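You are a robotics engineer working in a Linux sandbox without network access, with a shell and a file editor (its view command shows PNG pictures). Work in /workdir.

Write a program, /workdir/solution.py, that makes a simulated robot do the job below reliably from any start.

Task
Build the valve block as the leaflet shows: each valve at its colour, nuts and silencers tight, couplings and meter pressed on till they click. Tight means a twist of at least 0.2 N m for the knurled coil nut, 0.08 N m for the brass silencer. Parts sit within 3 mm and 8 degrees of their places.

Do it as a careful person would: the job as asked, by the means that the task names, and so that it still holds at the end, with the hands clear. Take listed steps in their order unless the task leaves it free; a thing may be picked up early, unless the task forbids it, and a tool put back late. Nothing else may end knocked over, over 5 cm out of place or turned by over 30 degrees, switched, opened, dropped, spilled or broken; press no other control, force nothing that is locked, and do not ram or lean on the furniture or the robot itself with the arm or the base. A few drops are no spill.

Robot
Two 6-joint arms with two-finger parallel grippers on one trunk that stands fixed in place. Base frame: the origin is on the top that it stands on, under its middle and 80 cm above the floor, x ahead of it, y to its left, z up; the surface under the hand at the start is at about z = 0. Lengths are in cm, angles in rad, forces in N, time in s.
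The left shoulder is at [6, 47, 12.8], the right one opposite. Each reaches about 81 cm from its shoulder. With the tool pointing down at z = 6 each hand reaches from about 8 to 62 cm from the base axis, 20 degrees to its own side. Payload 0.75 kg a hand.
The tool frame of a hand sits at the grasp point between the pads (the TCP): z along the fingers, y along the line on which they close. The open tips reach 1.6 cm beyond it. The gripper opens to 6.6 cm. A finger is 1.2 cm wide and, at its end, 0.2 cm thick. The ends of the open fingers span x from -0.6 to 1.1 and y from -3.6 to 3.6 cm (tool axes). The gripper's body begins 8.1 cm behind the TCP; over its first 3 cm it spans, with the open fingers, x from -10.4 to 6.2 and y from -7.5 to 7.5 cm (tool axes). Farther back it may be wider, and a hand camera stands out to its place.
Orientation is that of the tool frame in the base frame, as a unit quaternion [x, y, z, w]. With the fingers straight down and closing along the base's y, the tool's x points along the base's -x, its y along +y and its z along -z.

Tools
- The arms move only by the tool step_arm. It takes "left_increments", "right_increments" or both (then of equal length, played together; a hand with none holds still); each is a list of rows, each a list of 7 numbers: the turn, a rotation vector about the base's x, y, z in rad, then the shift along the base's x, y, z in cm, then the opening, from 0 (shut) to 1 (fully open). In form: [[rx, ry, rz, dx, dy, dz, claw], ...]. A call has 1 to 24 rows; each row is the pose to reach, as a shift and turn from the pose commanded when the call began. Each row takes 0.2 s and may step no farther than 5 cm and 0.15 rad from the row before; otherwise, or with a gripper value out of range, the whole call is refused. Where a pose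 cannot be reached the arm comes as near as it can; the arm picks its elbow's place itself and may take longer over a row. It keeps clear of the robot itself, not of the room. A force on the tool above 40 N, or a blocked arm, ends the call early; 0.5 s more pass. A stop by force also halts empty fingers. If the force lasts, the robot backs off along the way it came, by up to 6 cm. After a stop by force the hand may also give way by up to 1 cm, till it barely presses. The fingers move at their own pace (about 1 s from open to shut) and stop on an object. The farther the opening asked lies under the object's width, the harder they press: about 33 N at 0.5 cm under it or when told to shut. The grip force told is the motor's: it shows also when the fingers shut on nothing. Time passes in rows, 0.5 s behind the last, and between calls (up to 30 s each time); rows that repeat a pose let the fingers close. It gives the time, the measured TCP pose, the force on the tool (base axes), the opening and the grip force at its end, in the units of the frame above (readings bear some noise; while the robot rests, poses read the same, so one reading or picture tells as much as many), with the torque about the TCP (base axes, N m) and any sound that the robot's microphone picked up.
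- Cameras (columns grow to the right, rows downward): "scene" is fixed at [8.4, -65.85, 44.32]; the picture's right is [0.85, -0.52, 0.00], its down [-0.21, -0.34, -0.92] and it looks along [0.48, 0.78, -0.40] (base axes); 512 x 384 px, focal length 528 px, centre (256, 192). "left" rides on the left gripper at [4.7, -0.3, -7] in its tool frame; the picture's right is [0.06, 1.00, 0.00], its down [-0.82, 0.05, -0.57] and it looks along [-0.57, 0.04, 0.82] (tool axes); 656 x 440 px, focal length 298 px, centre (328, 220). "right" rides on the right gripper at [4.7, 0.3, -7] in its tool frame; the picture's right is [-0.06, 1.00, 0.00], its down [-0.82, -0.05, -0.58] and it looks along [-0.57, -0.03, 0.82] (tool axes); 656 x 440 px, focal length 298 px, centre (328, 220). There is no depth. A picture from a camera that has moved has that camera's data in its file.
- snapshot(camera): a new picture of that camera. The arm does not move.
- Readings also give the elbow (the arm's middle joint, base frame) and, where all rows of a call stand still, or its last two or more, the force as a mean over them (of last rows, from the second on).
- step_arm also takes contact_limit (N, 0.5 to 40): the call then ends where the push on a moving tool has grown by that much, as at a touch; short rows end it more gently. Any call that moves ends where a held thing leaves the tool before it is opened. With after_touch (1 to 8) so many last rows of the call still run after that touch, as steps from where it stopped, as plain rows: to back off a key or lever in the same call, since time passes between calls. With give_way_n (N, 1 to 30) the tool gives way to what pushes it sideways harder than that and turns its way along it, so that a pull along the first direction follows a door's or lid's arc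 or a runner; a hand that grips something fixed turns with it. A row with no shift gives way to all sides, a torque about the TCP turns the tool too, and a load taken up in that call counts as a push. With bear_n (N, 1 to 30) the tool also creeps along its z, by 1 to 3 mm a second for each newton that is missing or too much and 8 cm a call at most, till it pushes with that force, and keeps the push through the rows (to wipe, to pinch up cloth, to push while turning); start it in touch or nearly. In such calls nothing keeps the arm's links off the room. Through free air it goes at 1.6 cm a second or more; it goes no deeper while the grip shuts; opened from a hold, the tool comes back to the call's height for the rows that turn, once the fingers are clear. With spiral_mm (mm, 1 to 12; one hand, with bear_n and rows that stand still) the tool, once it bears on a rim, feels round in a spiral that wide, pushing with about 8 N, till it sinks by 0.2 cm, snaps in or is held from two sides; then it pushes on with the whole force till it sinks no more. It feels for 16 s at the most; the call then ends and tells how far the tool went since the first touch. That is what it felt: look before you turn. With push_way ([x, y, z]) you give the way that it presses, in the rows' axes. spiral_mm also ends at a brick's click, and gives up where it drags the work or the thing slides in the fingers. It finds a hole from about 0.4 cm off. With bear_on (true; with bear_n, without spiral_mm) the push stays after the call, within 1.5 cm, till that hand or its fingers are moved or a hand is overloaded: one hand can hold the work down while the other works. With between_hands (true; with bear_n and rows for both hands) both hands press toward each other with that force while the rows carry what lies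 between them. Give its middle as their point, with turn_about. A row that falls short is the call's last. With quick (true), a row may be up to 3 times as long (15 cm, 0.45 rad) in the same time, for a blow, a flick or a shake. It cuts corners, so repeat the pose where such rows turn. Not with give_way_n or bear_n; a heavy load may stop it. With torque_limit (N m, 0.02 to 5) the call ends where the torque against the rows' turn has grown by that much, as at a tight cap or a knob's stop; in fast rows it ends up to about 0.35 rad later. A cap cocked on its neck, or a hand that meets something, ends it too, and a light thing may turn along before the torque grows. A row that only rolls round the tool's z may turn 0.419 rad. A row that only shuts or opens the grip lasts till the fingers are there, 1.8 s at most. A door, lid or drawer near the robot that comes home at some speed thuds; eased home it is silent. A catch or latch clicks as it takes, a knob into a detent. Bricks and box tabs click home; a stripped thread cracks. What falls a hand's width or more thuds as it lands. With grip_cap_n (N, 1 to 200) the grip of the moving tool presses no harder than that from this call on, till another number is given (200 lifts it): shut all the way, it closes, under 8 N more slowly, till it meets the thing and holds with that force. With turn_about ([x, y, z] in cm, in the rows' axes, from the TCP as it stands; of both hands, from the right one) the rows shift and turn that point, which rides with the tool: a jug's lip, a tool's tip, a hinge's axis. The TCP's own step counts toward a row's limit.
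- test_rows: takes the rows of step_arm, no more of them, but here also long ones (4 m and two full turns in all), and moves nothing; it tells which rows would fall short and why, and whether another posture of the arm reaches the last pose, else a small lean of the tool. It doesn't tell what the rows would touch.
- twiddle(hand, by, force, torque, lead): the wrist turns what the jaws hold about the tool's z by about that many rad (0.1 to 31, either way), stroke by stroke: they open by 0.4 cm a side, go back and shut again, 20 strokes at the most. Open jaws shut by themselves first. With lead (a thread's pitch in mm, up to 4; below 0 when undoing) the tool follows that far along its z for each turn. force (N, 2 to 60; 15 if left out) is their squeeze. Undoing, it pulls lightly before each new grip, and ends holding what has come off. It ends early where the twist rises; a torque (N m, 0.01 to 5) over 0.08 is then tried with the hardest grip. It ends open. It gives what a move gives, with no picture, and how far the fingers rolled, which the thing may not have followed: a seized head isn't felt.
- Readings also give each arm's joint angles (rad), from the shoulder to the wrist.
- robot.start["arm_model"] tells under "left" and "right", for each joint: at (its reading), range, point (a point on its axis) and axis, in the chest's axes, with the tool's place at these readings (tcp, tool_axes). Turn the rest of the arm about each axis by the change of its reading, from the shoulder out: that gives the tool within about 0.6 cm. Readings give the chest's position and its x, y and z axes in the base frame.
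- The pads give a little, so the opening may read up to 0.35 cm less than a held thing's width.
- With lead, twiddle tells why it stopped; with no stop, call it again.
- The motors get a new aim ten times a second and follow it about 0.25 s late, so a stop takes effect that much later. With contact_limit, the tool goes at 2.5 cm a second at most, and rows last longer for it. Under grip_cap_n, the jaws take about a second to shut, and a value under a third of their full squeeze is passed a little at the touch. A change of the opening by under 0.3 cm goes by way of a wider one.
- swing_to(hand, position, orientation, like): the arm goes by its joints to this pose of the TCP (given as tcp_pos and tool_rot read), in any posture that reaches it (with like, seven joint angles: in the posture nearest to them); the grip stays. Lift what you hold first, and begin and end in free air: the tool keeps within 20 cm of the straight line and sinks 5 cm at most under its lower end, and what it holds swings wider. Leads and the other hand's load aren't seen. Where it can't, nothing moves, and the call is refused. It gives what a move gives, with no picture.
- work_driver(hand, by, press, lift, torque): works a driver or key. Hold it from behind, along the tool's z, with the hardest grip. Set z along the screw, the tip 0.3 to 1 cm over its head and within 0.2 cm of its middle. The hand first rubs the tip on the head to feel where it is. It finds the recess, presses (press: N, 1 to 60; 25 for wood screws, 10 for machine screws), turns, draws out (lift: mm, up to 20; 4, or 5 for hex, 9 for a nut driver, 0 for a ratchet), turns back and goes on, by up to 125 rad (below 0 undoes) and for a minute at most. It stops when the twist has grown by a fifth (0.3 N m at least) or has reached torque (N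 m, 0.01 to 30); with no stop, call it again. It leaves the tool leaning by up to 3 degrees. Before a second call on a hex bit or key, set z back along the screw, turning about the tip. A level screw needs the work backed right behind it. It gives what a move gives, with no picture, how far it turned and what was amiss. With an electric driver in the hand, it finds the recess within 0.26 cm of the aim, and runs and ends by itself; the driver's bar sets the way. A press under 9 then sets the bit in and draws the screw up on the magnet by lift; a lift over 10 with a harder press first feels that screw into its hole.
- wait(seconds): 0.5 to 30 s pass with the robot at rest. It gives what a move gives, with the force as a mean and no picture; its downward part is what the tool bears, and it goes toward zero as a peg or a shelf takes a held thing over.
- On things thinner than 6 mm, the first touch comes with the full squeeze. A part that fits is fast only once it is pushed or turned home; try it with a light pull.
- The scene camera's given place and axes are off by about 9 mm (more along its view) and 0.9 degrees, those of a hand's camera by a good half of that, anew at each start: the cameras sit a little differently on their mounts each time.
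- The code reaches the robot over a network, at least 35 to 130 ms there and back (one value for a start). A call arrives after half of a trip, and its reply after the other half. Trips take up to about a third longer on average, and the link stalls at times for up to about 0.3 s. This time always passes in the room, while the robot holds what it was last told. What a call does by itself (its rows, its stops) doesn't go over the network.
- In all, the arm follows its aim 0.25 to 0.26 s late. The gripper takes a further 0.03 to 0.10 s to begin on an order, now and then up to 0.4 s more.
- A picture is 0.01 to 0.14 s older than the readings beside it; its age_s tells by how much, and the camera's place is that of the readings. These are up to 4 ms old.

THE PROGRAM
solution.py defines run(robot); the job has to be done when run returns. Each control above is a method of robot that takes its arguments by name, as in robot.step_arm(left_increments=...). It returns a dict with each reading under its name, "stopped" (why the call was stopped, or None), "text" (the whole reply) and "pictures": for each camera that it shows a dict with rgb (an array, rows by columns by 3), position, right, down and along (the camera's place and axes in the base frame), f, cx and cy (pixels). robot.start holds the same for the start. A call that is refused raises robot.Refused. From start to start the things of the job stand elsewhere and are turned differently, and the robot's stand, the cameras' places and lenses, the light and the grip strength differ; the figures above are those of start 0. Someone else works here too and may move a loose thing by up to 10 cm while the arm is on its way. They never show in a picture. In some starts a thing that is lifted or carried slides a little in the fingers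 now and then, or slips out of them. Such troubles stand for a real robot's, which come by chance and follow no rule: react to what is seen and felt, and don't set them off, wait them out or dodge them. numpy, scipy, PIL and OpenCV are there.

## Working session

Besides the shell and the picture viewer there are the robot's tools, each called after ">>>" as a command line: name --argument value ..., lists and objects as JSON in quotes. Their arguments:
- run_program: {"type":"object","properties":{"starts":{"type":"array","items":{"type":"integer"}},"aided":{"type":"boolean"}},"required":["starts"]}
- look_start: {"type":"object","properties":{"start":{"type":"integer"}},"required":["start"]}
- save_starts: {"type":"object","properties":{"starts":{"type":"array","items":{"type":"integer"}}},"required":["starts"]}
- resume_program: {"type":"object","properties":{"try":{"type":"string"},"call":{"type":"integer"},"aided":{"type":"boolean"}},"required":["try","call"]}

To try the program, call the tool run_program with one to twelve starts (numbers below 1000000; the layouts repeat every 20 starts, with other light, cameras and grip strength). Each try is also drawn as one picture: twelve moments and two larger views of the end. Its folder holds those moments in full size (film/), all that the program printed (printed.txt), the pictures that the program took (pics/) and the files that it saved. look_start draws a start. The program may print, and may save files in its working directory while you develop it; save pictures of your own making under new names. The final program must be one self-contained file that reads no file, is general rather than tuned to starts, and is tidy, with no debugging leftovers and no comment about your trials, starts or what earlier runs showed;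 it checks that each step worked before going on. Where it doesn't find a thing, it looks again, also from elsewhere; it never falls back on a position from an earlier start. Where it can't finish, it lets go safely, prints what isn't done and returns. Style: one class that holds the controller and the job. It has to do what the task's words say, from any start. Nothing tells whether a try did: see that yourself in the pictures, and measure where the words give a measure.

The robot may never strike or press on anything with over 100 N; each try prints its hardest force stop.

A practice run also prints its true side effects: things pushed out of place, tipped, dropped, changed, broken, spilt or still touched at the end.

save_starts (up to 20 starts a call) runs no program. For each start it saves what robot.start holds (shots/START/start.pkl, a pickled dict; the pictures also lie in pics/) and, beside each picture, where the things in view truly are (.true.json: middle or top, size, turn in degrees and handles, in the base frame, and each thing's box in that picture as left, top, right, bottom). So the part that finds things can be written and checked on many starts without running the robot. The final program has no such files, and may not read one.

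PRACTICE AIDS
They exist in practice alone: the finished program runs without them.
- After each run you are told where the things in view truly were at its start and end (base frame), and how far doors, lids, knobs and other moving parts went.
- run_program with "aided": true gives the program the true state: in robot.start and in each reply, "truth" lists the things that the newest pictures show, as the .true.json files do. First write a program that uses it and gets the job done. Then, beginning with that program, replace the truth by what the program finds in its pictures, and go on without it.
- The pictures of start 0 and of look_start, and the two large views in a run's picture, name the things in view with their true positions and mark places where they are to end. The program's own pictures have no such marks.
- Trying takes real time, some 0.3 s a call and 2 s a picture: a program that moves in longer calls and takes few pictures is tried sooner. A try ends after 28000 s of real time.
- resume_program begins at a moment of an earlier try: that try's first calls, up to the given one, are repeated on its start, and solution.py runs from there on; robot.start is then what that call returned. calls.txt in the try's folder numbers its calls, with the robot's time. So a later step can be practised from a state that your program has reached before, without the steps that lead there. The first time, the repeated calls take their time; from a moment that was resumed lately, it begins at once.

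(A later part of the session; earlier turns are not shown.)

>>> run_program --starts '[122,123,124,126,128,130,131,132,133,135,136,139]' --aided true

```text
start 122: the program ran to its end; ended at 104 s after 78 calls; force stops 0; side effects: none; picture: runs/015_start122/film.png
truly, at the start (base frame, cm): valve gasket middle [47.1, 21.0, 3.3], turned -90.0 degrees; blue valve middle [30.8, 15.3, 3.6], turned 176.0 degrees; solenoid coil middle [25.4, 4.8, 3.6], turned 180.0 degrees; valve gasket middle [47.1, 14.5, 3.3], turned -90.0 degrees; yellow valve middle [37.0, 25.9, 3.4], turned -161.0 degrees; solenoid coil middle [28.2, -29.2, 3.6], turned 53.0 degrees; valve gasket middle [47.1, 8.0, 3.3], turned -90.0 degrees; red valve middle [25.9, 17.2, 3.6], turned 178.0 degrees; solenoid coil middle [53.1, -14.7, 2.8], turned 92.0 degrees; knurled coil nut middle [44.3, -14.7, 3.0], turned -115.0 degrees; outlet coupling middle [40.0, -22.5, 3.6], turned -90.0 degrees; knurled coil nut middle [42.7, -26.4, 3.0], turned -35.0 degrees; outlet coupling middle [36.4, -24.4, 3.6], turned -160.0 degrees; knurled coil nut middle [44.5, -31.7, 3.0], turned -176.0 degrees; outlet coupling middle [35.7, -33.2, 3.6], turned -59.0 degrees; brass silencer middle [26.8, -24.0, 3.8], turned 127.0 degrees
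truly, at the end (base frame, cm): valve gasket middle [47.1, 21.0, 3.3], turned -90.0 degrees; blue valve middle [30.8, 15.3, 3.6], turned 176.0 degrees; solenoid coil middle [25.4, 4.8, 3.6], turned 180.0 degrees; valve gasket middle [47.1, 14.5, 3.3], turned -90.0 degrees; yellow valve middle [37.0, 25.9, 3.4], turned -161.0 degrees; solenoid coil middle [28.2, -29.2, 3.6], turned 53.0 degrees; valve gasket middle [47.1, 8.0, 3.3], turned -90.0 degrees; red valve middle [25.9, 17.2, 3.6], turned 178.0 degrees; solenoid coil middle [53.1, -14.7, 2.8], turned 92.0 degrees; knurled coil nut middle [44.3, -14.7, 3.0], turned -115.0 degrees; outlet coupling middle [40.0, -22.5, 3.6], turned -90.0 degrees; knurled coil nut middle [42.7, -26.4, 3.0], turned -35.0 degrees; outlet coupling middle [36.4, -24.4, 3.6], turned -160.0 degrees; knurled coil nut middle [44.5, -31.7, 3.0], turned -176.0 degrees; outlet coupling middle [35.7, -33.2, 3.6], turned -59.0 degrees; brass silencer middle [26.8, -24.0, 3.8], turned 127.0 degrees
camera True [ 0.   -0.   -0.    0.12 -0.51 -0.65]
True [-0.32  0.36 -0.27] [ 0.58  0.18 -0.03]
True [-0.37 -0.42  0.02] [-0.07  0.19 -0.14]
True [-0.14  0.37 -0.31] [ 0.06 -0.05 -0.1 ]
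True [ 0.1   0.07 -0.02] [0.07 0.   0.03]
True [ 0.19  0.13 -0.09] [ 0.03 -0.11  0.12]
[35.09 -4.65  4.36] -0.5978218552602007 [ 0.    0.68 -0.23 -2.22  1.93 -2.28]
camera True [-0.01  0.    0.    0.37 -0.12  0.3 ]
True [-0.25  0.25 -0.06] [0.02 0.06 0.01]
True [ 0.02 -0.83 -0.41] [-0.09  0.11  0.03]
True [0.03 0.23 0.23] [ 0.1   0.09 -0.01]
True [-0.23  0.68  0.01] [0.15 0.13 0.05]
True [0.17 0.29 0.15] [ 0.05  0.14 -0.04]
[34.46 -5.1   4.33] -0.16566841035581326 [ 0.4   0.08  0.35 -0.74  0.87  1.89]

start 123: the program ran to its end; ended at 97 s after 74 calls; force stops 0; side effects: none; picture: runs/015_start123/film.png
truly, at the start (base frame, cm): valve gasket middle [47.1, 36.0, 3.3], turned -90.0 degrees; blue valve middle [33.6, 29.0, 3.6], turned -90.0 degrees; solenoid coil middle [53.5, -3.8, 2.7], turned 1.0 degrees; valve gasket middle [47.1, 29.5, 3.3], turned -90.0 degrees; yellow valve middle [41.5, 44.5, 2.7], turned -162.0 degrees; solenoid coil middle [53.3, 7.0, 2.7], turned -33.0 degrees; valve gasket middle [47.1, 23.0, 3.3], turned -90.0 degrees; red valve middle [34.0, 37.2, 3.6], turned -44.0 degrees; solenoid coil middle [53.2, 22.1, 2.7], turned -99.0 degrees; knurled coil nut middle [44.3, -2.8, 3.0], turned 16.0 degrees; outlet coupling middle [38.4, -7.2, 3.6], turned -63.0 degrees; knurled coil nut middle [43.8, -8.1, 3.0], turned -119.0 degrees; outlet coupling middle [39.1, -12.9, 3.6], turned -5.0 degrees; knurled coil nut middle [51.2, -15.3, 2.6], turned 117.0 degrees; outlet coupling middle [36.0, -16.6, 3.6], turned 44.0 degrees; brass silencer middle [29.2, -10.6, 3.8], turned 9.0 degrees
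truly, at the end (base frame, cm): valve gasket middle [47.1, 36.0, 3.3], turned -90.0 degrees; blue valve middle [33.6, 29.0, 3.6], turned -90.0 degrees; solenoid coil middle [53.5, -3.8, 2.7], turned 1.0 degrees; valve gasket middle [47.1, 29.5, 3.3], turned -90.0 degrees; yellow valve middle [41.5, 44.5, 2.7], turned -162.0 degrees; solenoid coil middle [53.3, 7.0, 2.7], turned -33.0 degrees; valve gasket middle [47.1, 23.0, 3.3], turned -90.0 degrees; red valve middle [34.0, 37.2, 3.6], turned -44.0 degrees; solenoid coil middle [53.2, 22.1, 2.7], turned -99.0 degrees; knurled coil nut middle [44.3, -2.8, 3.0], turned 16.0 degrees; outlet coupling middle [38.4, -7.2, 3.6], turned -63.0 degrees; knurled coil nut middle [43.8, -8.1, 3.0], turned -119.0 degrees; outlet coupling middle [39.1, -12.9, 3.6], turned -5.0 degrees; knurled coil nut middle [51.2, -15.3, 2.6], turned 117.0 degrees; brass silencer middle [29.2, -10.6, 3.8], turned 9.0 degrees; brass silencer middle [32.5, -15.5, 3.8], turned -90.0 degrees
camera True [ 0.01 -0.   -0.   -0.5   0.57 -0.45]
True [0.15 0.45 0.05] [-0.21  0.08  0.07]
True [-0.42 -0.68  0.17] [-0.22  0.05 -0.03]
True [-0.03  0.33 -0.47] [ 0.03 -0.03 -0.12]
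True [-0.04  0.72 -0.07] [ 0.06 -0.01 -0.02]
True [ 0.12 -0.08 -0.22] [-0.01 -0.02  0.11]
[34.63 10.41  4.44] -0.08815262039174833 [ 0.   -0.02  0.29 -1.59  1.43  0.48]
camera True [-0.   -0.01  0.   -0.08 -0.28  0.23]
True [-0.63 -1.77 -2.28] [-0.42  0.43 -0.07]
True [-0.17 -0.15 -0.06] [ 0.21  0.01 -0.06]
True [0.18 0.35 0.01] [ 0.11 -0.05 -0.07]
True [0.22 0.49 0.17] [-0.02  0.01 -0.06]
True [ 0.08  0.32 -0.1 ] [-0.13 -0.01 -0.09]
[34.71 10.4   4.35] -0.2507169017589281 [ 0.93  0.6  -0.61 -1.51  0.07  2.59]

start 124: the program ran to its end; ended at 90 s after 71 calls; force stops 0; side effects: none; picture: runs/015_start124/film.png
truly, at the start (base frame, cm): valve gasket middle [47.1, 16.0, 3.3], turned -90.0 degrees; blue valve middle [31.7, 9.5, 3.6], turned -123.0 degrees; solenoid coil middle [55.4, -19.6, 2.7], turned -60.0 degrees; valve gasket middle [47.1, 9.5, 3.3], turned -90.0 degrees; yellow valve middle [41.0, 20.8, 3.4], turned -9.0 degrees; solenoid coil middle [54.2, 11.9, 2.7], turned -140.0 degrees; valve gasket middle [47.1, 3.0, 3.3], turned -90.0 degrees; red valve middle [25.1, 14.8, 3.6], turned 117.0 degrees; solenoid coil middle [52.7, -31.0, 2.7], turned -177.0 degrees; knurled coil nut middle [48.3, -24.8, 3.0], turned -177.0 degrees; outlet coupling middle [41.1, -25.9, 3.6], turned 87.0 degrees; knurled coil nut middle [46.5, -30.5, 3.0], turned -90.0 degrees; outlet coupling middle [38.1, -30.8, 3.6], turned -148.0 degrees; knurled coil nut middle [48.1, -38.0, 3.0], turned -172.0 degrees; outlet coupling middle [40.0, -37.1, 3.6], turned -90.0 degrees; brass silencer middle [26.8, -33.6, 3.8], turned 126.0 degrees
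truly, at the end (base frame, cm): valve gasket middle [47.1, 16.0, 3.3], turned -90.0 degrees; blue valve middle [31.7, 9.5, 3.6], turned -123.0 degrees; solenoid coil middle [55.4, -19.6, 2.7], turned -60.0 degrees; valve gasket middle [47.1, 9.5, 3.3], turned -90.0 degrees; yellow valve middle [41.0, 20.8, 3.4], turned -9.0 degrees; solenoid coil middle [54.2, 11.9, 2.7], turned -140.0 degrees; valve gasket middle [47.1, 3.0, 3.3], turned -90.0 degrees; red valve middle [25.1, 14.8, 3.6], turned 117.0 degrees; solenoid coil middle [52.7, -31.0, 2.7], turned -177.0 degrees; knurled coil nut middle [48.3, -24.8, 3.0], turned -177.0 degrees; outlet coupling middle [41.1, -25.9, 3.6], turned 87.0 degrees; knurled coil nut middle [46.5, -30.5, 3.0], turned -90.0 degrees; outlet coupling middle [38.1, -30.8, 3.6], turned -148.0 degrees; knurled coil nut middle [48.1, -38.0, 3.0], turned -172.0 degrees; outlet coupling middle [40.0, -37.1, 3.6], turned -90.0 degrees; brass silencer middle [26.8, -33.6, 3.8], turned 126.0 degrees
camera True [-0.    0.   -0.   -0.64  0.33  0.13]
True [ 0.07 -0.16  0.11] [ 0.23 -0.04 -0.02]
True [ 0.43 -0.17 -0.53] [-0.03 -0.04 -0.2 ]
True [-0.07  0.04  0.06] [0.15 0.02 0.05]
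True [-0.06  0.24 -0.02] [ 0.   -0.06 -0.04]
True [ 0.29  0.19 -0.15] [-0.02 -0.07  0.14]
[36.48 -9.76  4.44] -0.7510917877479671 [ 0.01  0.31 -0.28 -1.95 -2.06 -1.65]
camera True [ 0.    0.    0.01 -0.2   0.13  0.82]
True [ 0.19  0.15 -0.01] [ 0.01 -0.05  0.14]
True [ 0.22 -0.52  0.05] [-0.03 -0.16 -0.11]
True [ 0.12 -0.06  0.31] [-0.    0.   -0.14]
True [ 0.1  -0.7  -0.03] [-0.09  0.01  0.07]
True [-0.16  0.1   0.09] [ 0.06  0.2  -0.11]
[ 34.8  -10.66   4.39] 0.7641511878649377 [ 0.83  0.44  0.26 -4.32  1.37 -1.24]

start 126: the program ran to its end; ended at 107 s after 78 calls; force stops 0; side effects: none; picture: runs/015_start126/film.png
truly, at the start (base frame, cm): valve gasket middle [47.1, 16.0, 3.3], turned -90.0 degrees; blue valve middle [32.2, 9.7, 3.6], turned -49.0 degrees; solenoid coil middle [49.0, -24.7, 3.6], turned -103.0 degrees; valve gasket middle [47.1, 9.5, 3.3], turned -90.0 degrees; yellow valve middle [43.6, 21.6, 3.2], turned -27.0 degrees; solenoid coil middle [54.7, 8.3, 2.7], turned 80.0 degrees; valve gasket middle [47.1, 3.0, 3.3], turned -90.0 degrees; red valve middle [34.2, 19.3, 3.6], turned 88.0 degrees; solenoid coil middle [25.8, -38.8, 3.6], turned -150.0 degrees; knurled coil nut middle [54.8, -22.8, 2.1], turned 136.0 degrees; outlet coupling middle [42.8, -22.5, 3.6], turned 69.0 degrees; knurled coil nut middle [51.7, -33.0, 2.3], turned -5.0 degrees; outlet coupling middle [37.5, -28.0, 3.6], turned -60.0 degrees; knurled coil nut middle [52.2, -38.7, 2.1], turned -81.0 degrees; outlet coupling middle [40.0, -37.1, 3.6], turned -90.0 degrees; brass silencer middle [32.5, -29.5, 3.8], turned -90.0 degrees
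truly, at the end (base frame, cm): valve gasket middle [47.1, 16.0, 3.3], turned -90.0 degrees; blue valve middle [32.2, 9.7, 3.6], turned -49.0 degrees; solenoid coil middle [49.0, -24.7, 3.6], turned -103.0 degrees; valve gasket middle [47.1, 9.5, 3.3], turned -90.0 degrees; yellow valve middle [43.6, 21.6, 3.2], turned -27.0 degrees; solenoid coil middle [54.7, 8.3, 2.7], turned 80.0 degrees; valve gasket middle [47.1, 3.0, 3.3], turned -90.0 degrees; red valve middle [34.2, 19.3, 3.6], turned 88.0 degrees; solenoid coil middle [25.8, -38.8, 3.6], turned -150.0 degrees; knurled coil nut middle [54.8, -22.8, 2.1], turned 136.0 degrees; outlet coupling middle [42.8, -22.5, 3.6], turned 69.0 degrees; knurled coil nut middle [51.7, -33.0, 2.3], turned -5.0 degrees; outlet coupling middle [37.5, -28.0, 3.6], turned -60.0 degrees; knurled coil nut middle [52.2, -38.7, 2.1], turned -81.0 degrees; outlet coupling middle [40.0, -37.1, 3.6], turned -90.0 degrees; brass silencer middle [32.5, -29.5, 3.8], turned -90.0 degrees
camera True [-0.01 -0.   -0.01  0.28 -0.19  0.02]
True [ 0.19 -0.1   0.1 ] [ 0.2  -0.14  0.06]
True [ 0.53 -0.7  -0.2 ] [-0.03  0.   -0.21]
True [-0.09  0.05 -0.06] [ 0.01 -0.04  0.04]
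True [ 0.07  0.13 -0.04] [-0.   -0.09 -0.01]
True [ 0.23 -0.04 -0.05] [-0.11 -0.05  0.25]
[35.72 -9.58  4.35] -0.5938562295349241 [ 0.    0.2   0.71 -2.4  -0.99 -1.15]
camera True [ 0.    0.   -0.   -0.51 -0.69 -0.13]
True [-0.01  0.19  0.04] [ 0.11 -0.02  0.  ]
True [-0.16 -0.62 -0.14] [-0.04 -0.04 -0.14]
True [0.13 0.08 0.06] [ 0.06  0.01 -0.04]
True [-0.14  0.33 -0.  ] [ 0.21 -0.02  0.05]
True [ 0.28 -0.56 -0.26] [-0.09  0.05 -0.1 ]
[35.39 -9.77  4.41] -0.4038851584564428 [ 0.37  0.51 -0.23  0.2  -1.76 -1.04]

start 128: the program ran to its end; ended at 104 s after 78 calls; force stops 0; side effects: none; picture: runs/015_start128/film.png
truly, at the start (base frame, cm): valve gasket middle [42.1, 31.0, 3.3], turned -90.0 degrees; blue valve middle [25.8, 23.7, 3.6], turned -62.0 degrees; solenoid coil middle [34.2, 29.4, 3.6], turned 144.0 degrees; valve gasket middle [42.1, 24.5, 3.3], turned -90.0 degrees; yellow valve middle [36.3, 36.8, 3.1], turned 85.0 degrees; solenoid coil middle [22.1, -19.6, 3.6], turned -90.0 degrees; valve gasket middle [42.1, 18.0, 3.3], turned -90.0 degrees; red valve middle [27.6, 30.5, 3.6], turned -90.0 degrees; solenoid coil middle [36.0, -6.5, 3.6], turned -6.0 degrees; knurled coil nut middle [49.2, -4.0, 2.1], turned -140.0 degrees; outlet coupling middle [36.6, -2.2, 3.6], turned 35.0 degrees; knurled coil nut middle [47.5, -16.4, 2.1], turned 179.0 degrees; outlet coupling middle [38.0, -17.5, 3.6], turned -168.0 degrees; knurled coil nut middle [46.5, -22.8, 2.3], turned -116.0 degrees; outlet coupling middle [34.1, -23.0, 3.6], turned -41.0 degrees; brass silencer middle [28.6, -11.5, 3.8], turned 151.0 degrees
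truly, at the end (base frame, cm): valve gasket middle [42.1, 31.0, 3.3], turned -90.0 degrees; blue valve middle [25.8, 23.7, 3.6], turned -62.0 degrees; solenoid coil middle [34.2, 29.4, 3.6], turned 144.0 degrees; valve gasket middle [42.1, 24.5, 3.3], turned -90.0 degrees; yellow valve middle [36.3, 36.8, 3.1], turned 85.0 degrees; solenoid coil middle [22.1, -19.6, 3.6], turned -90.0 degrees; valve gasket middle [42.1, 18.0, 3.3], turned -90.0 degrees; red valve middle [27.6, 30.5, 3.6], turned -90.0 degrees; solenoid coil middle [36.0, -6.5, 3.6], turned -6.0 degrees; knurled coil nut middle [49.2, -4.0, 2.1], turned -140.0 degrees; outlet coupling middle [36.6, -2.2, 3.6], turned 35.0 degrees; knurled coil nut middle [47.5, -16.4, 2.1], turned 179.0 degrees; outlet coupling middle [38.0, -17.5, 3.6], turned -168.0 degrees; knurled coil nut middle [46.5, -22.8, 2.3], turned -116.0 degrees; outlet coupling middle [34.1, -23.0, 3.6], turned -41.0 degrees; brass silencer middle [28.6, -11.5, 3.8], turned 151.0 degrees
camera True [ 0.   -0.   -0.01 -0.21 -0.29  0.48]
True [ 0.09  0.52 -0.06] [-0.    0.02  0.04]
True [-0.13 -0.55  0.41] [-0.09  0.01 -0.05]
True [-0.02  0.13 -0.34] [ 0.06 -0.08 -0.02]
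True [0.33 0.2  0.05] [-0.05 -0.13  0.04]
True [ 0.12  0.15 -0.17] [ 0.01 -0.1   0.08]
[30.62  5.53  4.52] -0.7391632440134783 [-0.    0.25 -0.03 -3.09  0.27 -1.73]
camera True [ 0.   -0.    0.   -0.21 -0.3  -0.33]
False [0. 0. 0.] [0. 0. 0.]
True [-2.28 -1.66  1.72] [1.12 0.02 0.15]
True [-0.07 -0.03 -0.  ] [-0.06 -0.05 -0.16]
True [-0.04 -0.05 -0.05] [ 0.01 -0.01  0.02]
True [0.03 0.06 0.04] [-0.05  0.17 -0.1 ]
[29.57  4.86  4.51] 0.6711405836782042 [ 0.59  0.12  0.13 -2.04  1.38 -0.72]

start 130: the program ran to its end; ended at 104 s after 80 calls; force stops 0; side effects: none; picture: runs/015_start130/film.png
truly, at the start (base frame, cm): valve gasket middle [47.0, 16.0, 3.3], turned -90.0 degrees; blue valve middle [27.9, 8.6, 3.6], turned 160.0 degrees; solenoid coil middle [52.1, -2.5, 2.7], turned -149.0 degrees; valve gasket middle [47.0, 9.5, 3.3], turned -90.0 degrees; yellow valve middle [37.9, 22.8, 2.7], turned 28.0 degrees; solenoid coil middle [55.1, -28.1, 2.7], turned -93.0 degrees; valve gasket middle [47.0, 3.0, 3.3], turned -90.0 degrees; red valve middle [29.9, 17.2, 3.6], turned -146.0 degrees; solenoid coil middle [25.5, -0.4, 3.6], turned -107.0 degrees; knurled coil nut middle [52.4, -16.2, 2.7], turned -95.0 degrees; outlet coupling middle [41.8, -21.6, 3.6], turned 38.0 degrees; knurled coil nut middle [52.0, -23.7, 2.7], turned 94.0 degrees; outlet coupling middle [42.0, -32.5, 3.6], turned -14.0 degrees; knurled coil nut middle [54.1, -35.4, 2.1], turned 149.0 degrees; outlet coupling middle [40.0, -37.1, 3.6], turned -90.0 degrees; brass silencer middle [36.1, -30.7, 3.8], turned -30.0 degrees
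truly, at the end (base frame, cm): valve gasket middle [47.0, 16.0, 3.3], turned -90.0 degrees; blue valve middle [27.9, 8.6, 3.6], turned 160.0 degrees; solenoid coil middle [52.1, -2.5, 2.7], turned -149.0 degrees; valve gasket middle [47.0, 9.5, 3.3], turned -90.0 degrees; yellow valve middle [37.9, 22.8, 2.7], turned 28.0 degrees; solenoid coil middle [55.1, -28.1, 2.7], turned -93.0 degrees; valve gasket middle [47.0, 3.0, 3.3], turned -90.0 degrees; red valve middle [29.9, 17.2, 3.6], turned -146.0 degrees; solenoid coil middle [25.5, -0.4, 3.6], turned -107.0 degrees; knurled coil nut middle [52.4, -16.2, 2.7], turned -95.0 degrees; outlet coupling middle [41.8, -21.6, 3.6], turned 38.0 degrees; knurled coil nut middle [52.0, -23.7, 2.7], turned 94.0 degrees; outlet coupling middle [42.0, -32.5, 3.6], turned -14.0 degrees; knurled coil nut middle [54.1, -35.4, 2.1], turned 149.0 degrees; outlet coupling middle [40.0, -37.1, 3.6], turned -90.0 degrees; brass silencer middle [36.1, -30.7, 3.8], turned -30.0 degrees
camera True [ 0.    0.01  0.    0.1  -0.21 -0.45]
True [-0.03 -0.28  0.14] [ 0.28 -0.1   0.01]
True [ 0.6  -0.49 -0.21] [ 0.04 -0.06 -0.06]
True [-0.12 -0.08  0.06] [0.11 0.04 0.02]
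True [-0.2   0.19 -0.05] [ 0.04 -0.06 -0.08]
True [ 0.26 -0.02 -0.02] [-0.01 -0.01  0.19]
[36.11 -9.66  4.4 ] -0.8728354104347418 [ 0.01  0.15  0.   -1.75 -1.62 -2.31]
camera True [-0.    0.    0.01  0.53 -0.12 -0.99]
True [-0.04  0.2  -0.03] [0.02 0.   0.04]
True [ 0.1  -0.52 -0.17] [-0.1   0.04  0.02]
True [0.04 0.27 0.13] [0.11 0.03 0.04]
True [-0.14  0.63 -0.03] [0.12 0.11 0.06]
True [ 0.26  0.09 -0.14] [-0.02  0.06 -0.  ]
[ 35.1  -10.14   4.53] 0.11270852098470151 [-0.49 -0.09  0.2   0.89  0.04  2.92]

start 131: the program ran to its end; ended at 93 s after 73 calls; force stops 0; side effects: none; picture: runs/015_start131/film.png
truly, at the start (base frame, cm): valve gasket middle [37.0, 21.0, 3.3], turned -90.0 degrees; blue valve middle [23.5, 14.0, 3.6], turned -90.0 degrees; solenoid coil middle [16.2, 13.1, 3.6], turned -125.0 degrees; valve gasket middle [37.0, 14.5, 3.3], turned -90.0 degrees; yellow valve middle [25.7, 23.5, 3.6], turned 175.0 degrees; solenoid coil middle [41.9, -5.3, 3.2], turned -67.0 degrees; valve gasket middle [37.0, 8.0, 3.3], turned -90.0 degrees; red valve middle [17.2, 18.3, 3.6], turned 98.0 degrees; solenoid coil middle [43.5, -13.4, 2.7], turned -62.0 degrees; knurled coil nut middle [44.0, -22.8, 2.1], turned -48.0 degrees; outlet coupling middle [26.0, -24.7, 3.6], turned -104.0 degrees; knurled coil nut middle [36.5, -25.5, 3.0], turned -90.0 degrees; outlet coupling middle [30.0, -27.3, 3.6], turned -90.0 degrees; knurled coil nut middle [38.5, -30.3, 3.0], turned 28.0 degrees; outlet coupling middle [27.4, -33.7, 3.6], turned -22.0 degrees; brass silencer middle [22.5, -24.5, 3.8], turned -90.0 degrees
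truly, at the end (base frame, cm): valve gasket middle [37.0, 21.0, 3.3], turned -90.0 degrees; blue valve middle [23.5, 14.0, 3.6], turned -90.0 degrees; solenoid coil middle [16.2, 13.1, 3.6], turned -125.0 degrees; valve gasket middle [37.0, 14.5, 3.3], turned -90.0 degrees; yellow valve middle [25.7, 23.5, 3.6], turned 175.0 degrees; solenoid coil middle [41.9, -5.3, 3.2], turned -67.0 degrees; valve gasket middle [37.0, 8.0, 3.3], turned -90.0 degrees; red valve middle [17.2, 18.3, 3.6], turned 98.0 degrees; solenoid coil middle [43.5, -13.4, 2.7], turned -62.0 degrees; knurled coil nut middle [44.0, -22.8, 2.1], turned -48.0 degrees; outlet coupling middle [26.0, -24.7, 3.6], turned -104.0 degrees; knurled coil nut middle [36.5, -25.5, 3.0], turned -90.0 degrees; outlet coupling middle [30.0, -27.3, 3.6], turned -90.0 degrees; knurled coil nut middle [38.5, -30.3, 3.0], turned 28.0 degrees; outlet coupling middle [27.4, -33.7, 3.6], turned -22.0 degrees; brass silencer middle [22.5, -24.5, 3.8], turned -90.0 degrees
camera True [-0.    0.01 -0.    0.03 -0.    0.28]
True [-1.9   2.76  1.87] [-25.76   5.05  -4.3 ]
True [-0.37 -0.25 -0.43] [-0.13 -0.38  0.05]
True [-0.21  0.55  0.19] [ 0.17 -0.06  0.13]
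True [-0.15  0.42  0.05] [-0.04  0.    0.07]
True [0.03 0.29 0.15] [0.06 0.01 0.01]
[24.74 -5.64  4.48] 0.3741996777873861 [-0.   -0.19 -0.12  2.71 -1.36  1.58]
camera True [ 0.01 -0.01  0.    0.36  0.06 -0.7 ]
True [-0.8  -0.47  3.36] [ 0.03 -0.84 -0.28]
True [-0.24 -0.86 -0.3 ] [-0.4   0.14 -0.03]
True [0.16 0.12 0.13] [0.11 0.03 0.23]
True [-0.03  0.34  0.09] [0.03 0.05 0.  ]
True [ 0.38 -0.35 -0.28] [-0.05 -0.    0.03]
[25.1  -5.35  4.61] 0.004827576199837045 [-0.3  -0.18  0.54 -0.68  0.39 -3.96]

start 132: the program ran to its end; ended at 98 s after 75 calls; force stops 0; side effects: none; picture: runs/015_start132/film.png
truly, at the start (base frame, cm): valve gasket middle [37.1, 21.0, 3.3], turned -90.0 degrees; blue valve middle [16.3, 15.2, 3.6], turned 60.0 degrees; solenoid coil middle [45.2, 12.7, 2.7], turned -100.0 degrees; valve gasket middle [37.1, 14.5, 3.3], turned -90.0 degrees; yellow valve middle [29.5, 28.7, 2.7], turned 68.0 degrees; solenoid coil middle [47.0, -6.4, 2.7], turned -136.0 degrees; valve gasket middle [37.1, 8.0, 3.3], turned -90.0 degrees; red valve middle [22.6, 20.5, 3.6], turned -90.0 degrees; solenoid coil middle [15.7, -22.8, 3.6], turned 10.0 degrees; knurled coil nut middle [42.0, -20.9, 2.1], turned -132.0 degrees; outlet coupling middle [32.0, -15.6, 3.6], turned -139.0 degrees; knurled coil nut middle [36.5, -25.5, 3.0], turned -90.0 degrees; outlet coupling middle [30.0, -27.3, 3.6], turned -90.0 degrees; knurled coil nut middle [41.3, -33.0, 2.5], turned -57.0 degrees; outlet coupling middle [31.3, -33.0, 3.6], turned -31.0 degrees; brass silencer middle [26.9, -23.1, 3.8], turned 99.0 degrees
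truly, at the end (base frame, cm): valve gasket middle [37.1, 21.0, 3.3], turned -90.0 degrees; solenoid coil middle [45.2, 12.7, 2.7], turned -100.0 degrees; valve gasket middle [37.1, 14.5, 3.3], turned -90.0 degrees; yellow valve middle [29.5, 28.7, 2.7], turned 68.0 degrees; solenoid coil middle [47.0, -6.4, 2.7], turned -136.0 degrees; valve gasket middle [37.1, 8.0, 3.3], turned -90.0 degrees; red valve middle [22.6, 20.5, 3.6], turned -90.0 degrees; solenoid coil middle [15.7, -22.8, 3.6], turned 10.0 degrees; knurled coil nut middle [42.0, -20.9, 2.1], turned -132.0 degrees; outlet coupling middle [32.0, -15.6, 3.6], turned -139.0 degrees; knurled coil nut middle [36.5, -25.5, 3.0], turned -90.0 degrees; outlet coupling middle [30.0, -27.3, 3.6], turned -90.0 degrees; knurled coil nut middle [41.3, -33.0, 2.5], turned -57.0 degrees; outlet coupling middle [31.3, -33.0, 3.6], turned -31.0 degrees; brass silencer middle [26.9, -23.1, 3.8], turned 99.0 degrees; brass silencer middle [17.2, -27.6, 3.8], turned 118.0 degrees
camera True [ 0.   -0.    0.    0.18 -0.06  0.19]
True [ 0.67 -2.91 -1.42] [-24.68   5.12  -5.24]
True [ 0.26 -0.32 -0.  ] [-0.01  0.1   0.1 ]
True [-0.4   0.29  0.17] [ 0.14 -0.16  0.39]
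True [-0.2   0.32 -0.24] [-0.03 -0.04  0.28]
True [ 0.04  0.05 -0.01] [ 0.03 -0.07  0.21]
[25.54 -4.79  4.38] -1.029725272511538 [ 0.    0.76 -0.06 -2.23  0.22 -0.32]
camera True [-0.   -0.    0.   -0.29  0.08 -0.26]
True [0.43 0.42 0.07] [-0.15  0.1  -0.22]
True [ 0.57 -0.5   0.29] [-0.25 -0.08 -0.06]
True [0.42 0.24 0.09] [ 0.06 -0.06 -0.07]
True [0.24 0.54 0.07] [ 0.03 -0.02 -0.02]
True [ 0.53 -0.   -0.31] [-0.03 -0.14 -0.17]
[25.35 -4.77  4.44] -0.6857290322146654 [-0.46  0.18 -0.47  2.29 -1.22  1.23]

start 133: the program ran to its end; ended at 103 s after 80 calls; force stops 0; side effects: none; picture: runs/015_start133/film.png
truly, at the start (base frame, cm): valve gasket middle [42.1, 26.0, 3.3], turned -90.0 degrees; blue valve middle [27.4, 19.0, 3.6], turned 167.0 degrees; solenoid coil middle [49.2, 31.8, 2.7], turned -75.0 degrees; valve gasket middle [42.1, 19.5, 3.3], turned -90.0 degrees; yellow valve middle [32.8, 25.1, 3.6], turned -116.0 degrees; solenoid coil middle [39.1, 31.7, 3.1], turned 151.0 degrees; valve gasket middle [42.1, 13.0, 3.3], turned -90.0 degrees; red valve middle [20.4, 25.3, 3.6], turned 179.0 degrees; solenoid coil middle [49.6, -8.3, 2.7], turned -159.0 degrees; knurled coil nut middle [49.4, -15.1, 2.1], turned -176.0 degrees; outlet coupling middle [41.4, -13.7, 3.6], turned -163.0 degrees; knurled coil nut middle [49.1, -21.6, 2.1], turned -21.0 degrees; outlet coupling middle [34.6, -21.3, 3.6], turned 127.0 degrees; knurled coil nut middle [47.0, -26.4, 2.7], turned 94.0 degrees; outlet coupling middle [32.3, -25.3, 3.6], turned -173.0 degrees; brass silencer middle [25.7, -17.0, 3.8], turned 79.0 degrees
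truly, at the end (base frame, cm): valve gasket middle [42.1, 26.0, 3.3], turned -90.0 degrees; blue valve middle [27.4, 19.0, 3.6], turned 167.0 degrees; solenoid coil middle [49.2, 31.8, 2.7], turned -75.0 degrees; valve gasket middle [42.1, 19.5, 3.3], turned -90.0 degrees; yellow valve middle [32.8, 25.1, 3.6], turned -116.0 degrees; solenoid coil middle [39.1, 31.7, 3.1], turned 151.0 degrees; valve gasket middle [42.1, 13.0, 3.3], turned -90.0 degrees; red valve middle [20.4, 25.3, 3.6], turned 179.0 degrees; solenoid coil middle [49.6, -8.3, 2.7], turned -159.0 degrees; knurled coil nut middle [49.4, -15.1, 2.1], turned -176.0 degrees; outlet coupling middle [41.4, -13.7, 3.6], turned -163.0 degrees; knurled coil nut middle [49.1, -21.6, 2.1], turned -21.0 degrees; outlet coupling middle [34.6, -21.3, 3.6], turned 127.0 degrees; knurled coil nut middle [47.0, -26.4, 2.7], turned 94.0 degrees; outlet coupling middle [32.3, -25.3, 3.6], turned -173.0 degrees; brass silencer middle [25.7, -17.0, 3.8], turned 79.0 degrees
camera True [-0.    0.01 -0.01  0.84 -0.2  -0.81]
True [ 0.06  0.15 -0.03] [ 0.1  -0.06 -0.01]
True [ 0.03 -0.68  0.06] [-0.09  0.01 -0.09]
True [ 0.07 -0.2  -0.34] [ 0.02 -0.13  0.05]
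True [ 0.33 -0.11  0.02] [-0.04 -0.04 -0.  ]
True [ 0.23  0.03 -0.1 ] [ 0.06 -0.05  0.07]
[31.48  0.89  4.53] -1.3643041885146796 [ 0.    0.27  0.12 -4.62 -1.02 -1.24]
camera True [-0.    0.    0.    0.46  0.38 -0.15]
True [-0.18 -0.01 -0.08] [0.   0.15 0.17]
True [ 0.22 -0.75 -0.24] [-0.04  0.14  0.11]
True [-0.01 -0.03  0.22] [-0.06  0.1  -0.1 ]
True [-0.03 -0.04  0.07] [0.09 0.07 0.09]
True [-0.05  0.41  0.18] [ 0.1   0.11 -0.14]
[30.53  0.22  4.46] -0.29415838275832357 [ 1.03  0.56 -0.7  -1.91 -1.94  1.6 ]

start 135: the program ran to its end; ended at 111 s after 79 calls; force stops 0; side effects: none; picture: runs/015_start135/film.png
truly, at the start (base frame, cm): valve gasket middle [47.1, 31.0, 3.3], turned -90.0 degrees; blue valve middle [26.3, 24.3, 3.6], turned -173.0 degrees; solenoid coil middle [52.4, 19.9, 2.7], turned 126.0 degrees; valve gasket middle [47.1, 24.5, 3.3], turned -90.0 degrees; yellow valve middle [38.8, 39.0, 2.7], turned -49.0 degrees; solenoid coil middle [27.9, -17.3, 3.6], turned 179.0 degrees; valve gasket middle [47.1, 18.0, 3.3], turned -90.0 degrees; red valve middle [29.9, 33.4, 3.6], turned -21.0 degrees; solenoid coil middle [51.7, 9.6, 3.2], turned 16.0 degrees; knurled coil nut middle [51.3, -11.2, 2.5], turned -22.0 degrees; outlet coupling middle [36.7, -11.6, 3.6], turned -92.0 degrees; knurled coil nut middle [44.7, -13.8, 3.0], turned -74.0 degrees; outlet coupling middle [40.0, -17.3, 3.6], turned -90.0 degrees; knurled coil nut middle [46.5, -21.5, 3.0], turned -90.0 degrees; outlet coupling middle [40.0, -22.1, 3.6], turned -90.0 degrees; brass silencer middle [34.8, -15.9, 3.8], turned -179.0 degrees
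truly, at the end (base frame, cm): valve gasket middle [47.1, 31.0, 3.3], turned -90.0 degrees; blue valve middle [26.3, 24.3, 3.6], turned -173.0 degrees; solenoid coil middle [52.4, 19.9, 2.7], turned 126.0 degrees; valve gasket middle [47.1, 24.5, 3.3], turned -90.0 degrees; yellow valve middle [38.8, 39.0, 2.7], turned -49.0 degrees; solenoid coil middle [27.9, -17.3, 3.6], turned 179.0 degrees; valve gasket middle [47.1, 18.0, 3.3], turned -90.0 degrees; red valve middle [29.9, 33.4, 3.6], turned -21.0 degrees; solenoid coil middle [51.7, 9.6, 3.2], turned 16.0 degrees; knurled coil nut middle [51.3, -11.2, 2.5], turned -22.0 degrees; outlet coupling middle [36.7, -11.6, 3.6], turned -92.0 degrees; knurled coil nut middle [44.7, -13.8, 3.0], turned -74.0 degrees; outlet coupling middle [40.0, -17.3, 3.6], turned -90.0 degrees; knurled coil nut middle [46.5, -21.5, 3.0], turned -90.0 degrees; outlet coupling middle [40.0, -22.1, 3.6], turned -90.0 degrees; brass silencer middle [34.8, -15.9, 3.8], turned -179.0 degrees
camera True [-0.01 -0.    0.   -0.08 -0.21  0.83]
True [ 0.04  0.56 -0.04] [-0.09 -0.3   0.03]
True [-0.76 -0.53 -0.03] [-0.22  0.14 -0.06]
True [-0.18  0.52 -0.17] [ 0.15 -0.03  0.12]
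True [0.07 0.15 0.03] [-0.02 -0.01  0.  ]
True [-0.16  0.28 -0.09] [0.07 0.05 0.08]
[34.61  4.19  4.43] 1.064366326491779 [-0.    0.15 -0.11  2.84 -0.55  3.42]
camera True [ 0.   -0.   -0.    0.6  -0.54 -0.87]
True [0.29 0.02 0.18] [-0.04 -0.13 -0.18]
True [ 0.38 -0.41  0.11] [-0.14 -0.08 -0.11]
True [0.16 0.33 0.05] [ 0.06 -0.02 -0.01]
True [ 0.28 -0.12  0.23] [ 0.03 -0.11 -0.03]
True [ 0.13  0.23 -0.12] [-0.02 -0.01 -0.09]
[35.4   4.83  4.58] 0.2276021057178023 [-0.33  0.4  -0.52 -0.37  0.54 -0.66]

start 136: the program ran to its end; ended at 91 s after 68 calls; force stops 0; side effects: none; picture: runs/015_start136/film.png
truly, at the start (base frame, cm): valve gasket middle [47.1, 26.0, 3.3], turned -90.0 degrees; blue valve middle [26.4, 22.3, 3.6], turned 98.0 degrees; solenoid coil middle [56.7, 12.5, 2.7], turned 102.0 degrees; valve gasket middle [47.1, 19.5, 3.3], turned -90.0 degrees; yellow valve middle [40.1, 25.5, 3.6], turned -90.0 degrees; solenoid coil middle [41.1, 11.3, 3.6], turned 16.0 degrees; valve gasket middle [47.1, 13.0, 3.3], turned -90.0 degrees; red valve middle [32.6, 25.5, 3.6], turned -90.0 degrees; solenoid coil middle [25.7, 10.9, 3.6], turned 76.0 degrees; knurled coil nut middle [48.6, -9.6, 3.0], turned -139.0 degrees; outlet coupling middle [42.4, -18.5, 3.6], turned -16.0 degrees; knurled coil nut middle [48.7, -14.4, 3.0], turned 0.0 degrees; outlet coupling middle [37.0, -20.8, 3.6], turned 58.0 degrees; knurled coil nut middle [44.4, -27.9, 3.0], turned -150.0 degrees; outlet coupling middle [40.0, -27.1, 3.6], turned -90.0 degrees; brass silencer middle [28.2, -17.6, 3.8], turned -24.0 degrees
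truly, at the end (base frame, cm): valve gasket middle [47.1, 26.0, 3.3], turned -90.0 degrees; blue valve middle [26.4, 22.3, 3.6], turned 98.0 degrees; solenoid coil middle [56.7, 12.5, 2.7], turned 102.0 degrees; valve gasket middle [47.1, 19.5, 3.3], turned -90.0 degrees; yellow valve middle [40.1, 25.5, 3.6], turned -90.0 degrees; solenoid coil middle [41.1, 11.3, 3.6], turned 16.0 degrees; valve gasket middle [47.1, 13.0, 3.3], turned -90.0 degrees; red valve middle [32.6, 25.5, 3.6], turned -90.0 degrees; solenoid coil middle [25.7, 10.9, 3.6], turned 76.0 degrees; knurled coil nut middle [48.6, -9.6, 3.0], turned -139.0 degrees; outlet coupling middle [42.4, -18.5, 3.6], turned -16.0 degrees; knurled coil nut middle [48.7, -14.4, 3.0], turned 0.0 degrees; outlet coupling middle [37.0, -20.8, 3.6], turned 58.0 degrees; knurled coil nut middle [44.4, -27.9, 3.0], turned -150.0 degrees; outlet coupling middle [40.0, -27.1, 3.6], turned -90.0 degrees; brass silencer middle [28.2, -17.6, 3.8], turned -24.0 degrees
camera True [-0.01 -0.   -0.01 -0.55 -0.21  1.15]
True [0.12 0.46 0.07] [-0.11 -0.01  0.2 ]
True [-0.08 -0.49 -0.32] [-0.19 -0.1   0.14]
True [ 0.    0.11 -0.16] [ 0.03 -0.06 -0.  ]
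True [-0.04  0.22  0.11] [-0.04  0.02  0.03]
True [ 0.14  0.18 -0.  ] [-0.02  0.04 -0.08]
[35.52  0.69  4.78] -1.0280378289928014 [-0.   -0.37 -0.1  -2.89  0.79  1.06]
camera True [ 0.   -0.    0.    0.23 -0.03  0.22]
True [-0.19  0.43  0.15] [0.05 0.07 0.06]
True [ 0.01 -0.75 -0.32] [-0.04  0.09 -0.09]
True [-0.    0.38  0.35] [0.08 0.19 0.04]
True [-0.23  0.4   0.05] [0.12 0.03 0.05]
True [0.09 0.44 0.07] [ 0.14  0.09 -0.03]
[35.11  0.35  4.73] -0.779704830328127 [ 0.95 -0.03 -0.05 -0.8  -1.98 -1.55]

start 139: the program ran to its end; ended at 100 s after 73 calls; force stops 0; side effects: none; picture: runs/015_start139/film.png
truly, at the start (base frame, cm): valve gasket middle [37.1, 21.0, 3.3], turned -90.0 degrees; blue valve middle [21.4, 14.8, 3.6], turned -122.0 degrees; solenoid coil middle [41.9, -2.5, 3.1], turned 167.0 degrees; valve gasket middle [37.1, 14.5, 3.3], turned -90.0 degrees; yellow valve middle [30.3, 28.3, 2.7], turned 145.0 degrees; solenoid coil middle [31.9, -14.1, 3.6], turned -8.0 degrees; valve gasket middle [37.1, 8.0, 3.3], turned -90.0 degrees; red valve middle [16.5, 22.6, 3.6], turned -37.0 degrees; solenoid coil middle [42.5, 5.4, 2.7], turned 172.0 degrees; knurled coil nut middle [43.8, -17.4, 2.1], turned 60.0 degrees; outlet coupling middle [33.3, -19.6, 3.6], turned 156.0 degrees; knurled coil nut middle [42.8, -26.4, 2.1], turned -22.0 degrees; outlet coupling middle [30.0, -27.3, 3.6], turned -90.0 degrees; knurled coil nut middle [36.2, -33.4, 3.0], turned -18.0 degrees; outlet coupling middle [27.7, -33.4, 3.6], turned -33.0 degrees; brass silencer middle [19.8, -26.8, 3.8], turned 18.0 degrees
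truly, at the end (base frame, cm): valve gasket middle [37.1, 21.0, 3.3], turned -90.0 degrees; blue valve middle [21.4, 14.8, 3.6], turned -122.0 degrees; solenoid coil middle [41.9, -2.5, 3.1], turned 167.0 degrees; valve gasket middle [37.1, 14.5, 3.3], turned -90.0 degrees; yellow valve middle [30.3, 28.3, 2.7], turned 145.0 degrees; solenoid coil middle [31.9, -14.1, 3.6], turned -8.0 degrees; valve gasket middle [37.1, 8.0, 3.3], turned -90.0 degrees; red valve middle [16.5, 22.6, 3.6], turned -37.0 degrees; solenoid coil middle [42.5, 5.4, 2.7], turned 172.0 degrees; knurled coil nut middle [43.8, -17.4, 2.1], turned 60.0 degrees; outlet coupling middle [33.3, -19.6, 3.6], turned 156.0 degrees; knurled coil nut middle [42.8, -26.4, 2.1], turned -22.0 degrees; outlet coupling middle [30.0, -27.3, 3.6], turned -90.0 degrees; knurled coil nut middle [36.2, -33.4, 3.0], turned -18.0 degrees; outlet coupling middle [27.7, -33.4, 3.6], turned -33.0 degrees; brass silencer middle [19.8, -26.8, 3.8], turned 18.0 degrees
camera True [ 0.    0.01 -0.   -0.45  0.12  0.02]
True [0.24 3.84 1.4 ] [-25.56   5.38  -5.03]
True [ 0.12  0.03 -0.2 ] [ 0.02 -0.    0.07]
True [-0.52  0.53  0.29] [ 0.2  -0.16  0.4 ]
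True [-0.48  0.28 -0.32] [-0.1  -0.07  0.34]
True [-0.01  0.01  0.2 ] [ 0.02 -0.06  0.31]
[23.83 -6.1   4.31] 1.2935647414463851 [-0.01  0.64 -0.22  4.58 -0.47  0.07]
camera True [ 0.01  0.01 -0.01  0.23 -0.17 -0.23]
True [-1.84 -2.38  0.54] [-0.66 -1.   -0.45]
True [ 0.12 -0.79 -0.16] [-0.35  0.15 -0.05]
True [0.08 0.29 0.28] [0.13 0.01 0.15]
True [-0.15  0.51  0.06] [ 0.1  -0.08  0.01]
True [ 0.1  -0.13 -0.19] [ 0.03 -0.03 -0.11]
[25.1  -5.52  4.45] -0.02959100556771848 [ 0.45  0.46  0.06 -3.02  0.63 -1.49]
```

```bash
cd /workdir; df -h . | tail -1; du -sh runs; ls runs | tail -12
```

```text
/dev/vda        252G  3.7G   78G   5% /
1.9G	runs
015_start122
015_start123
015_start124
015_start126
015_start128
015_start130
015_start131
015_start132
015_start133
015_start135
015_start136
015_start139
```

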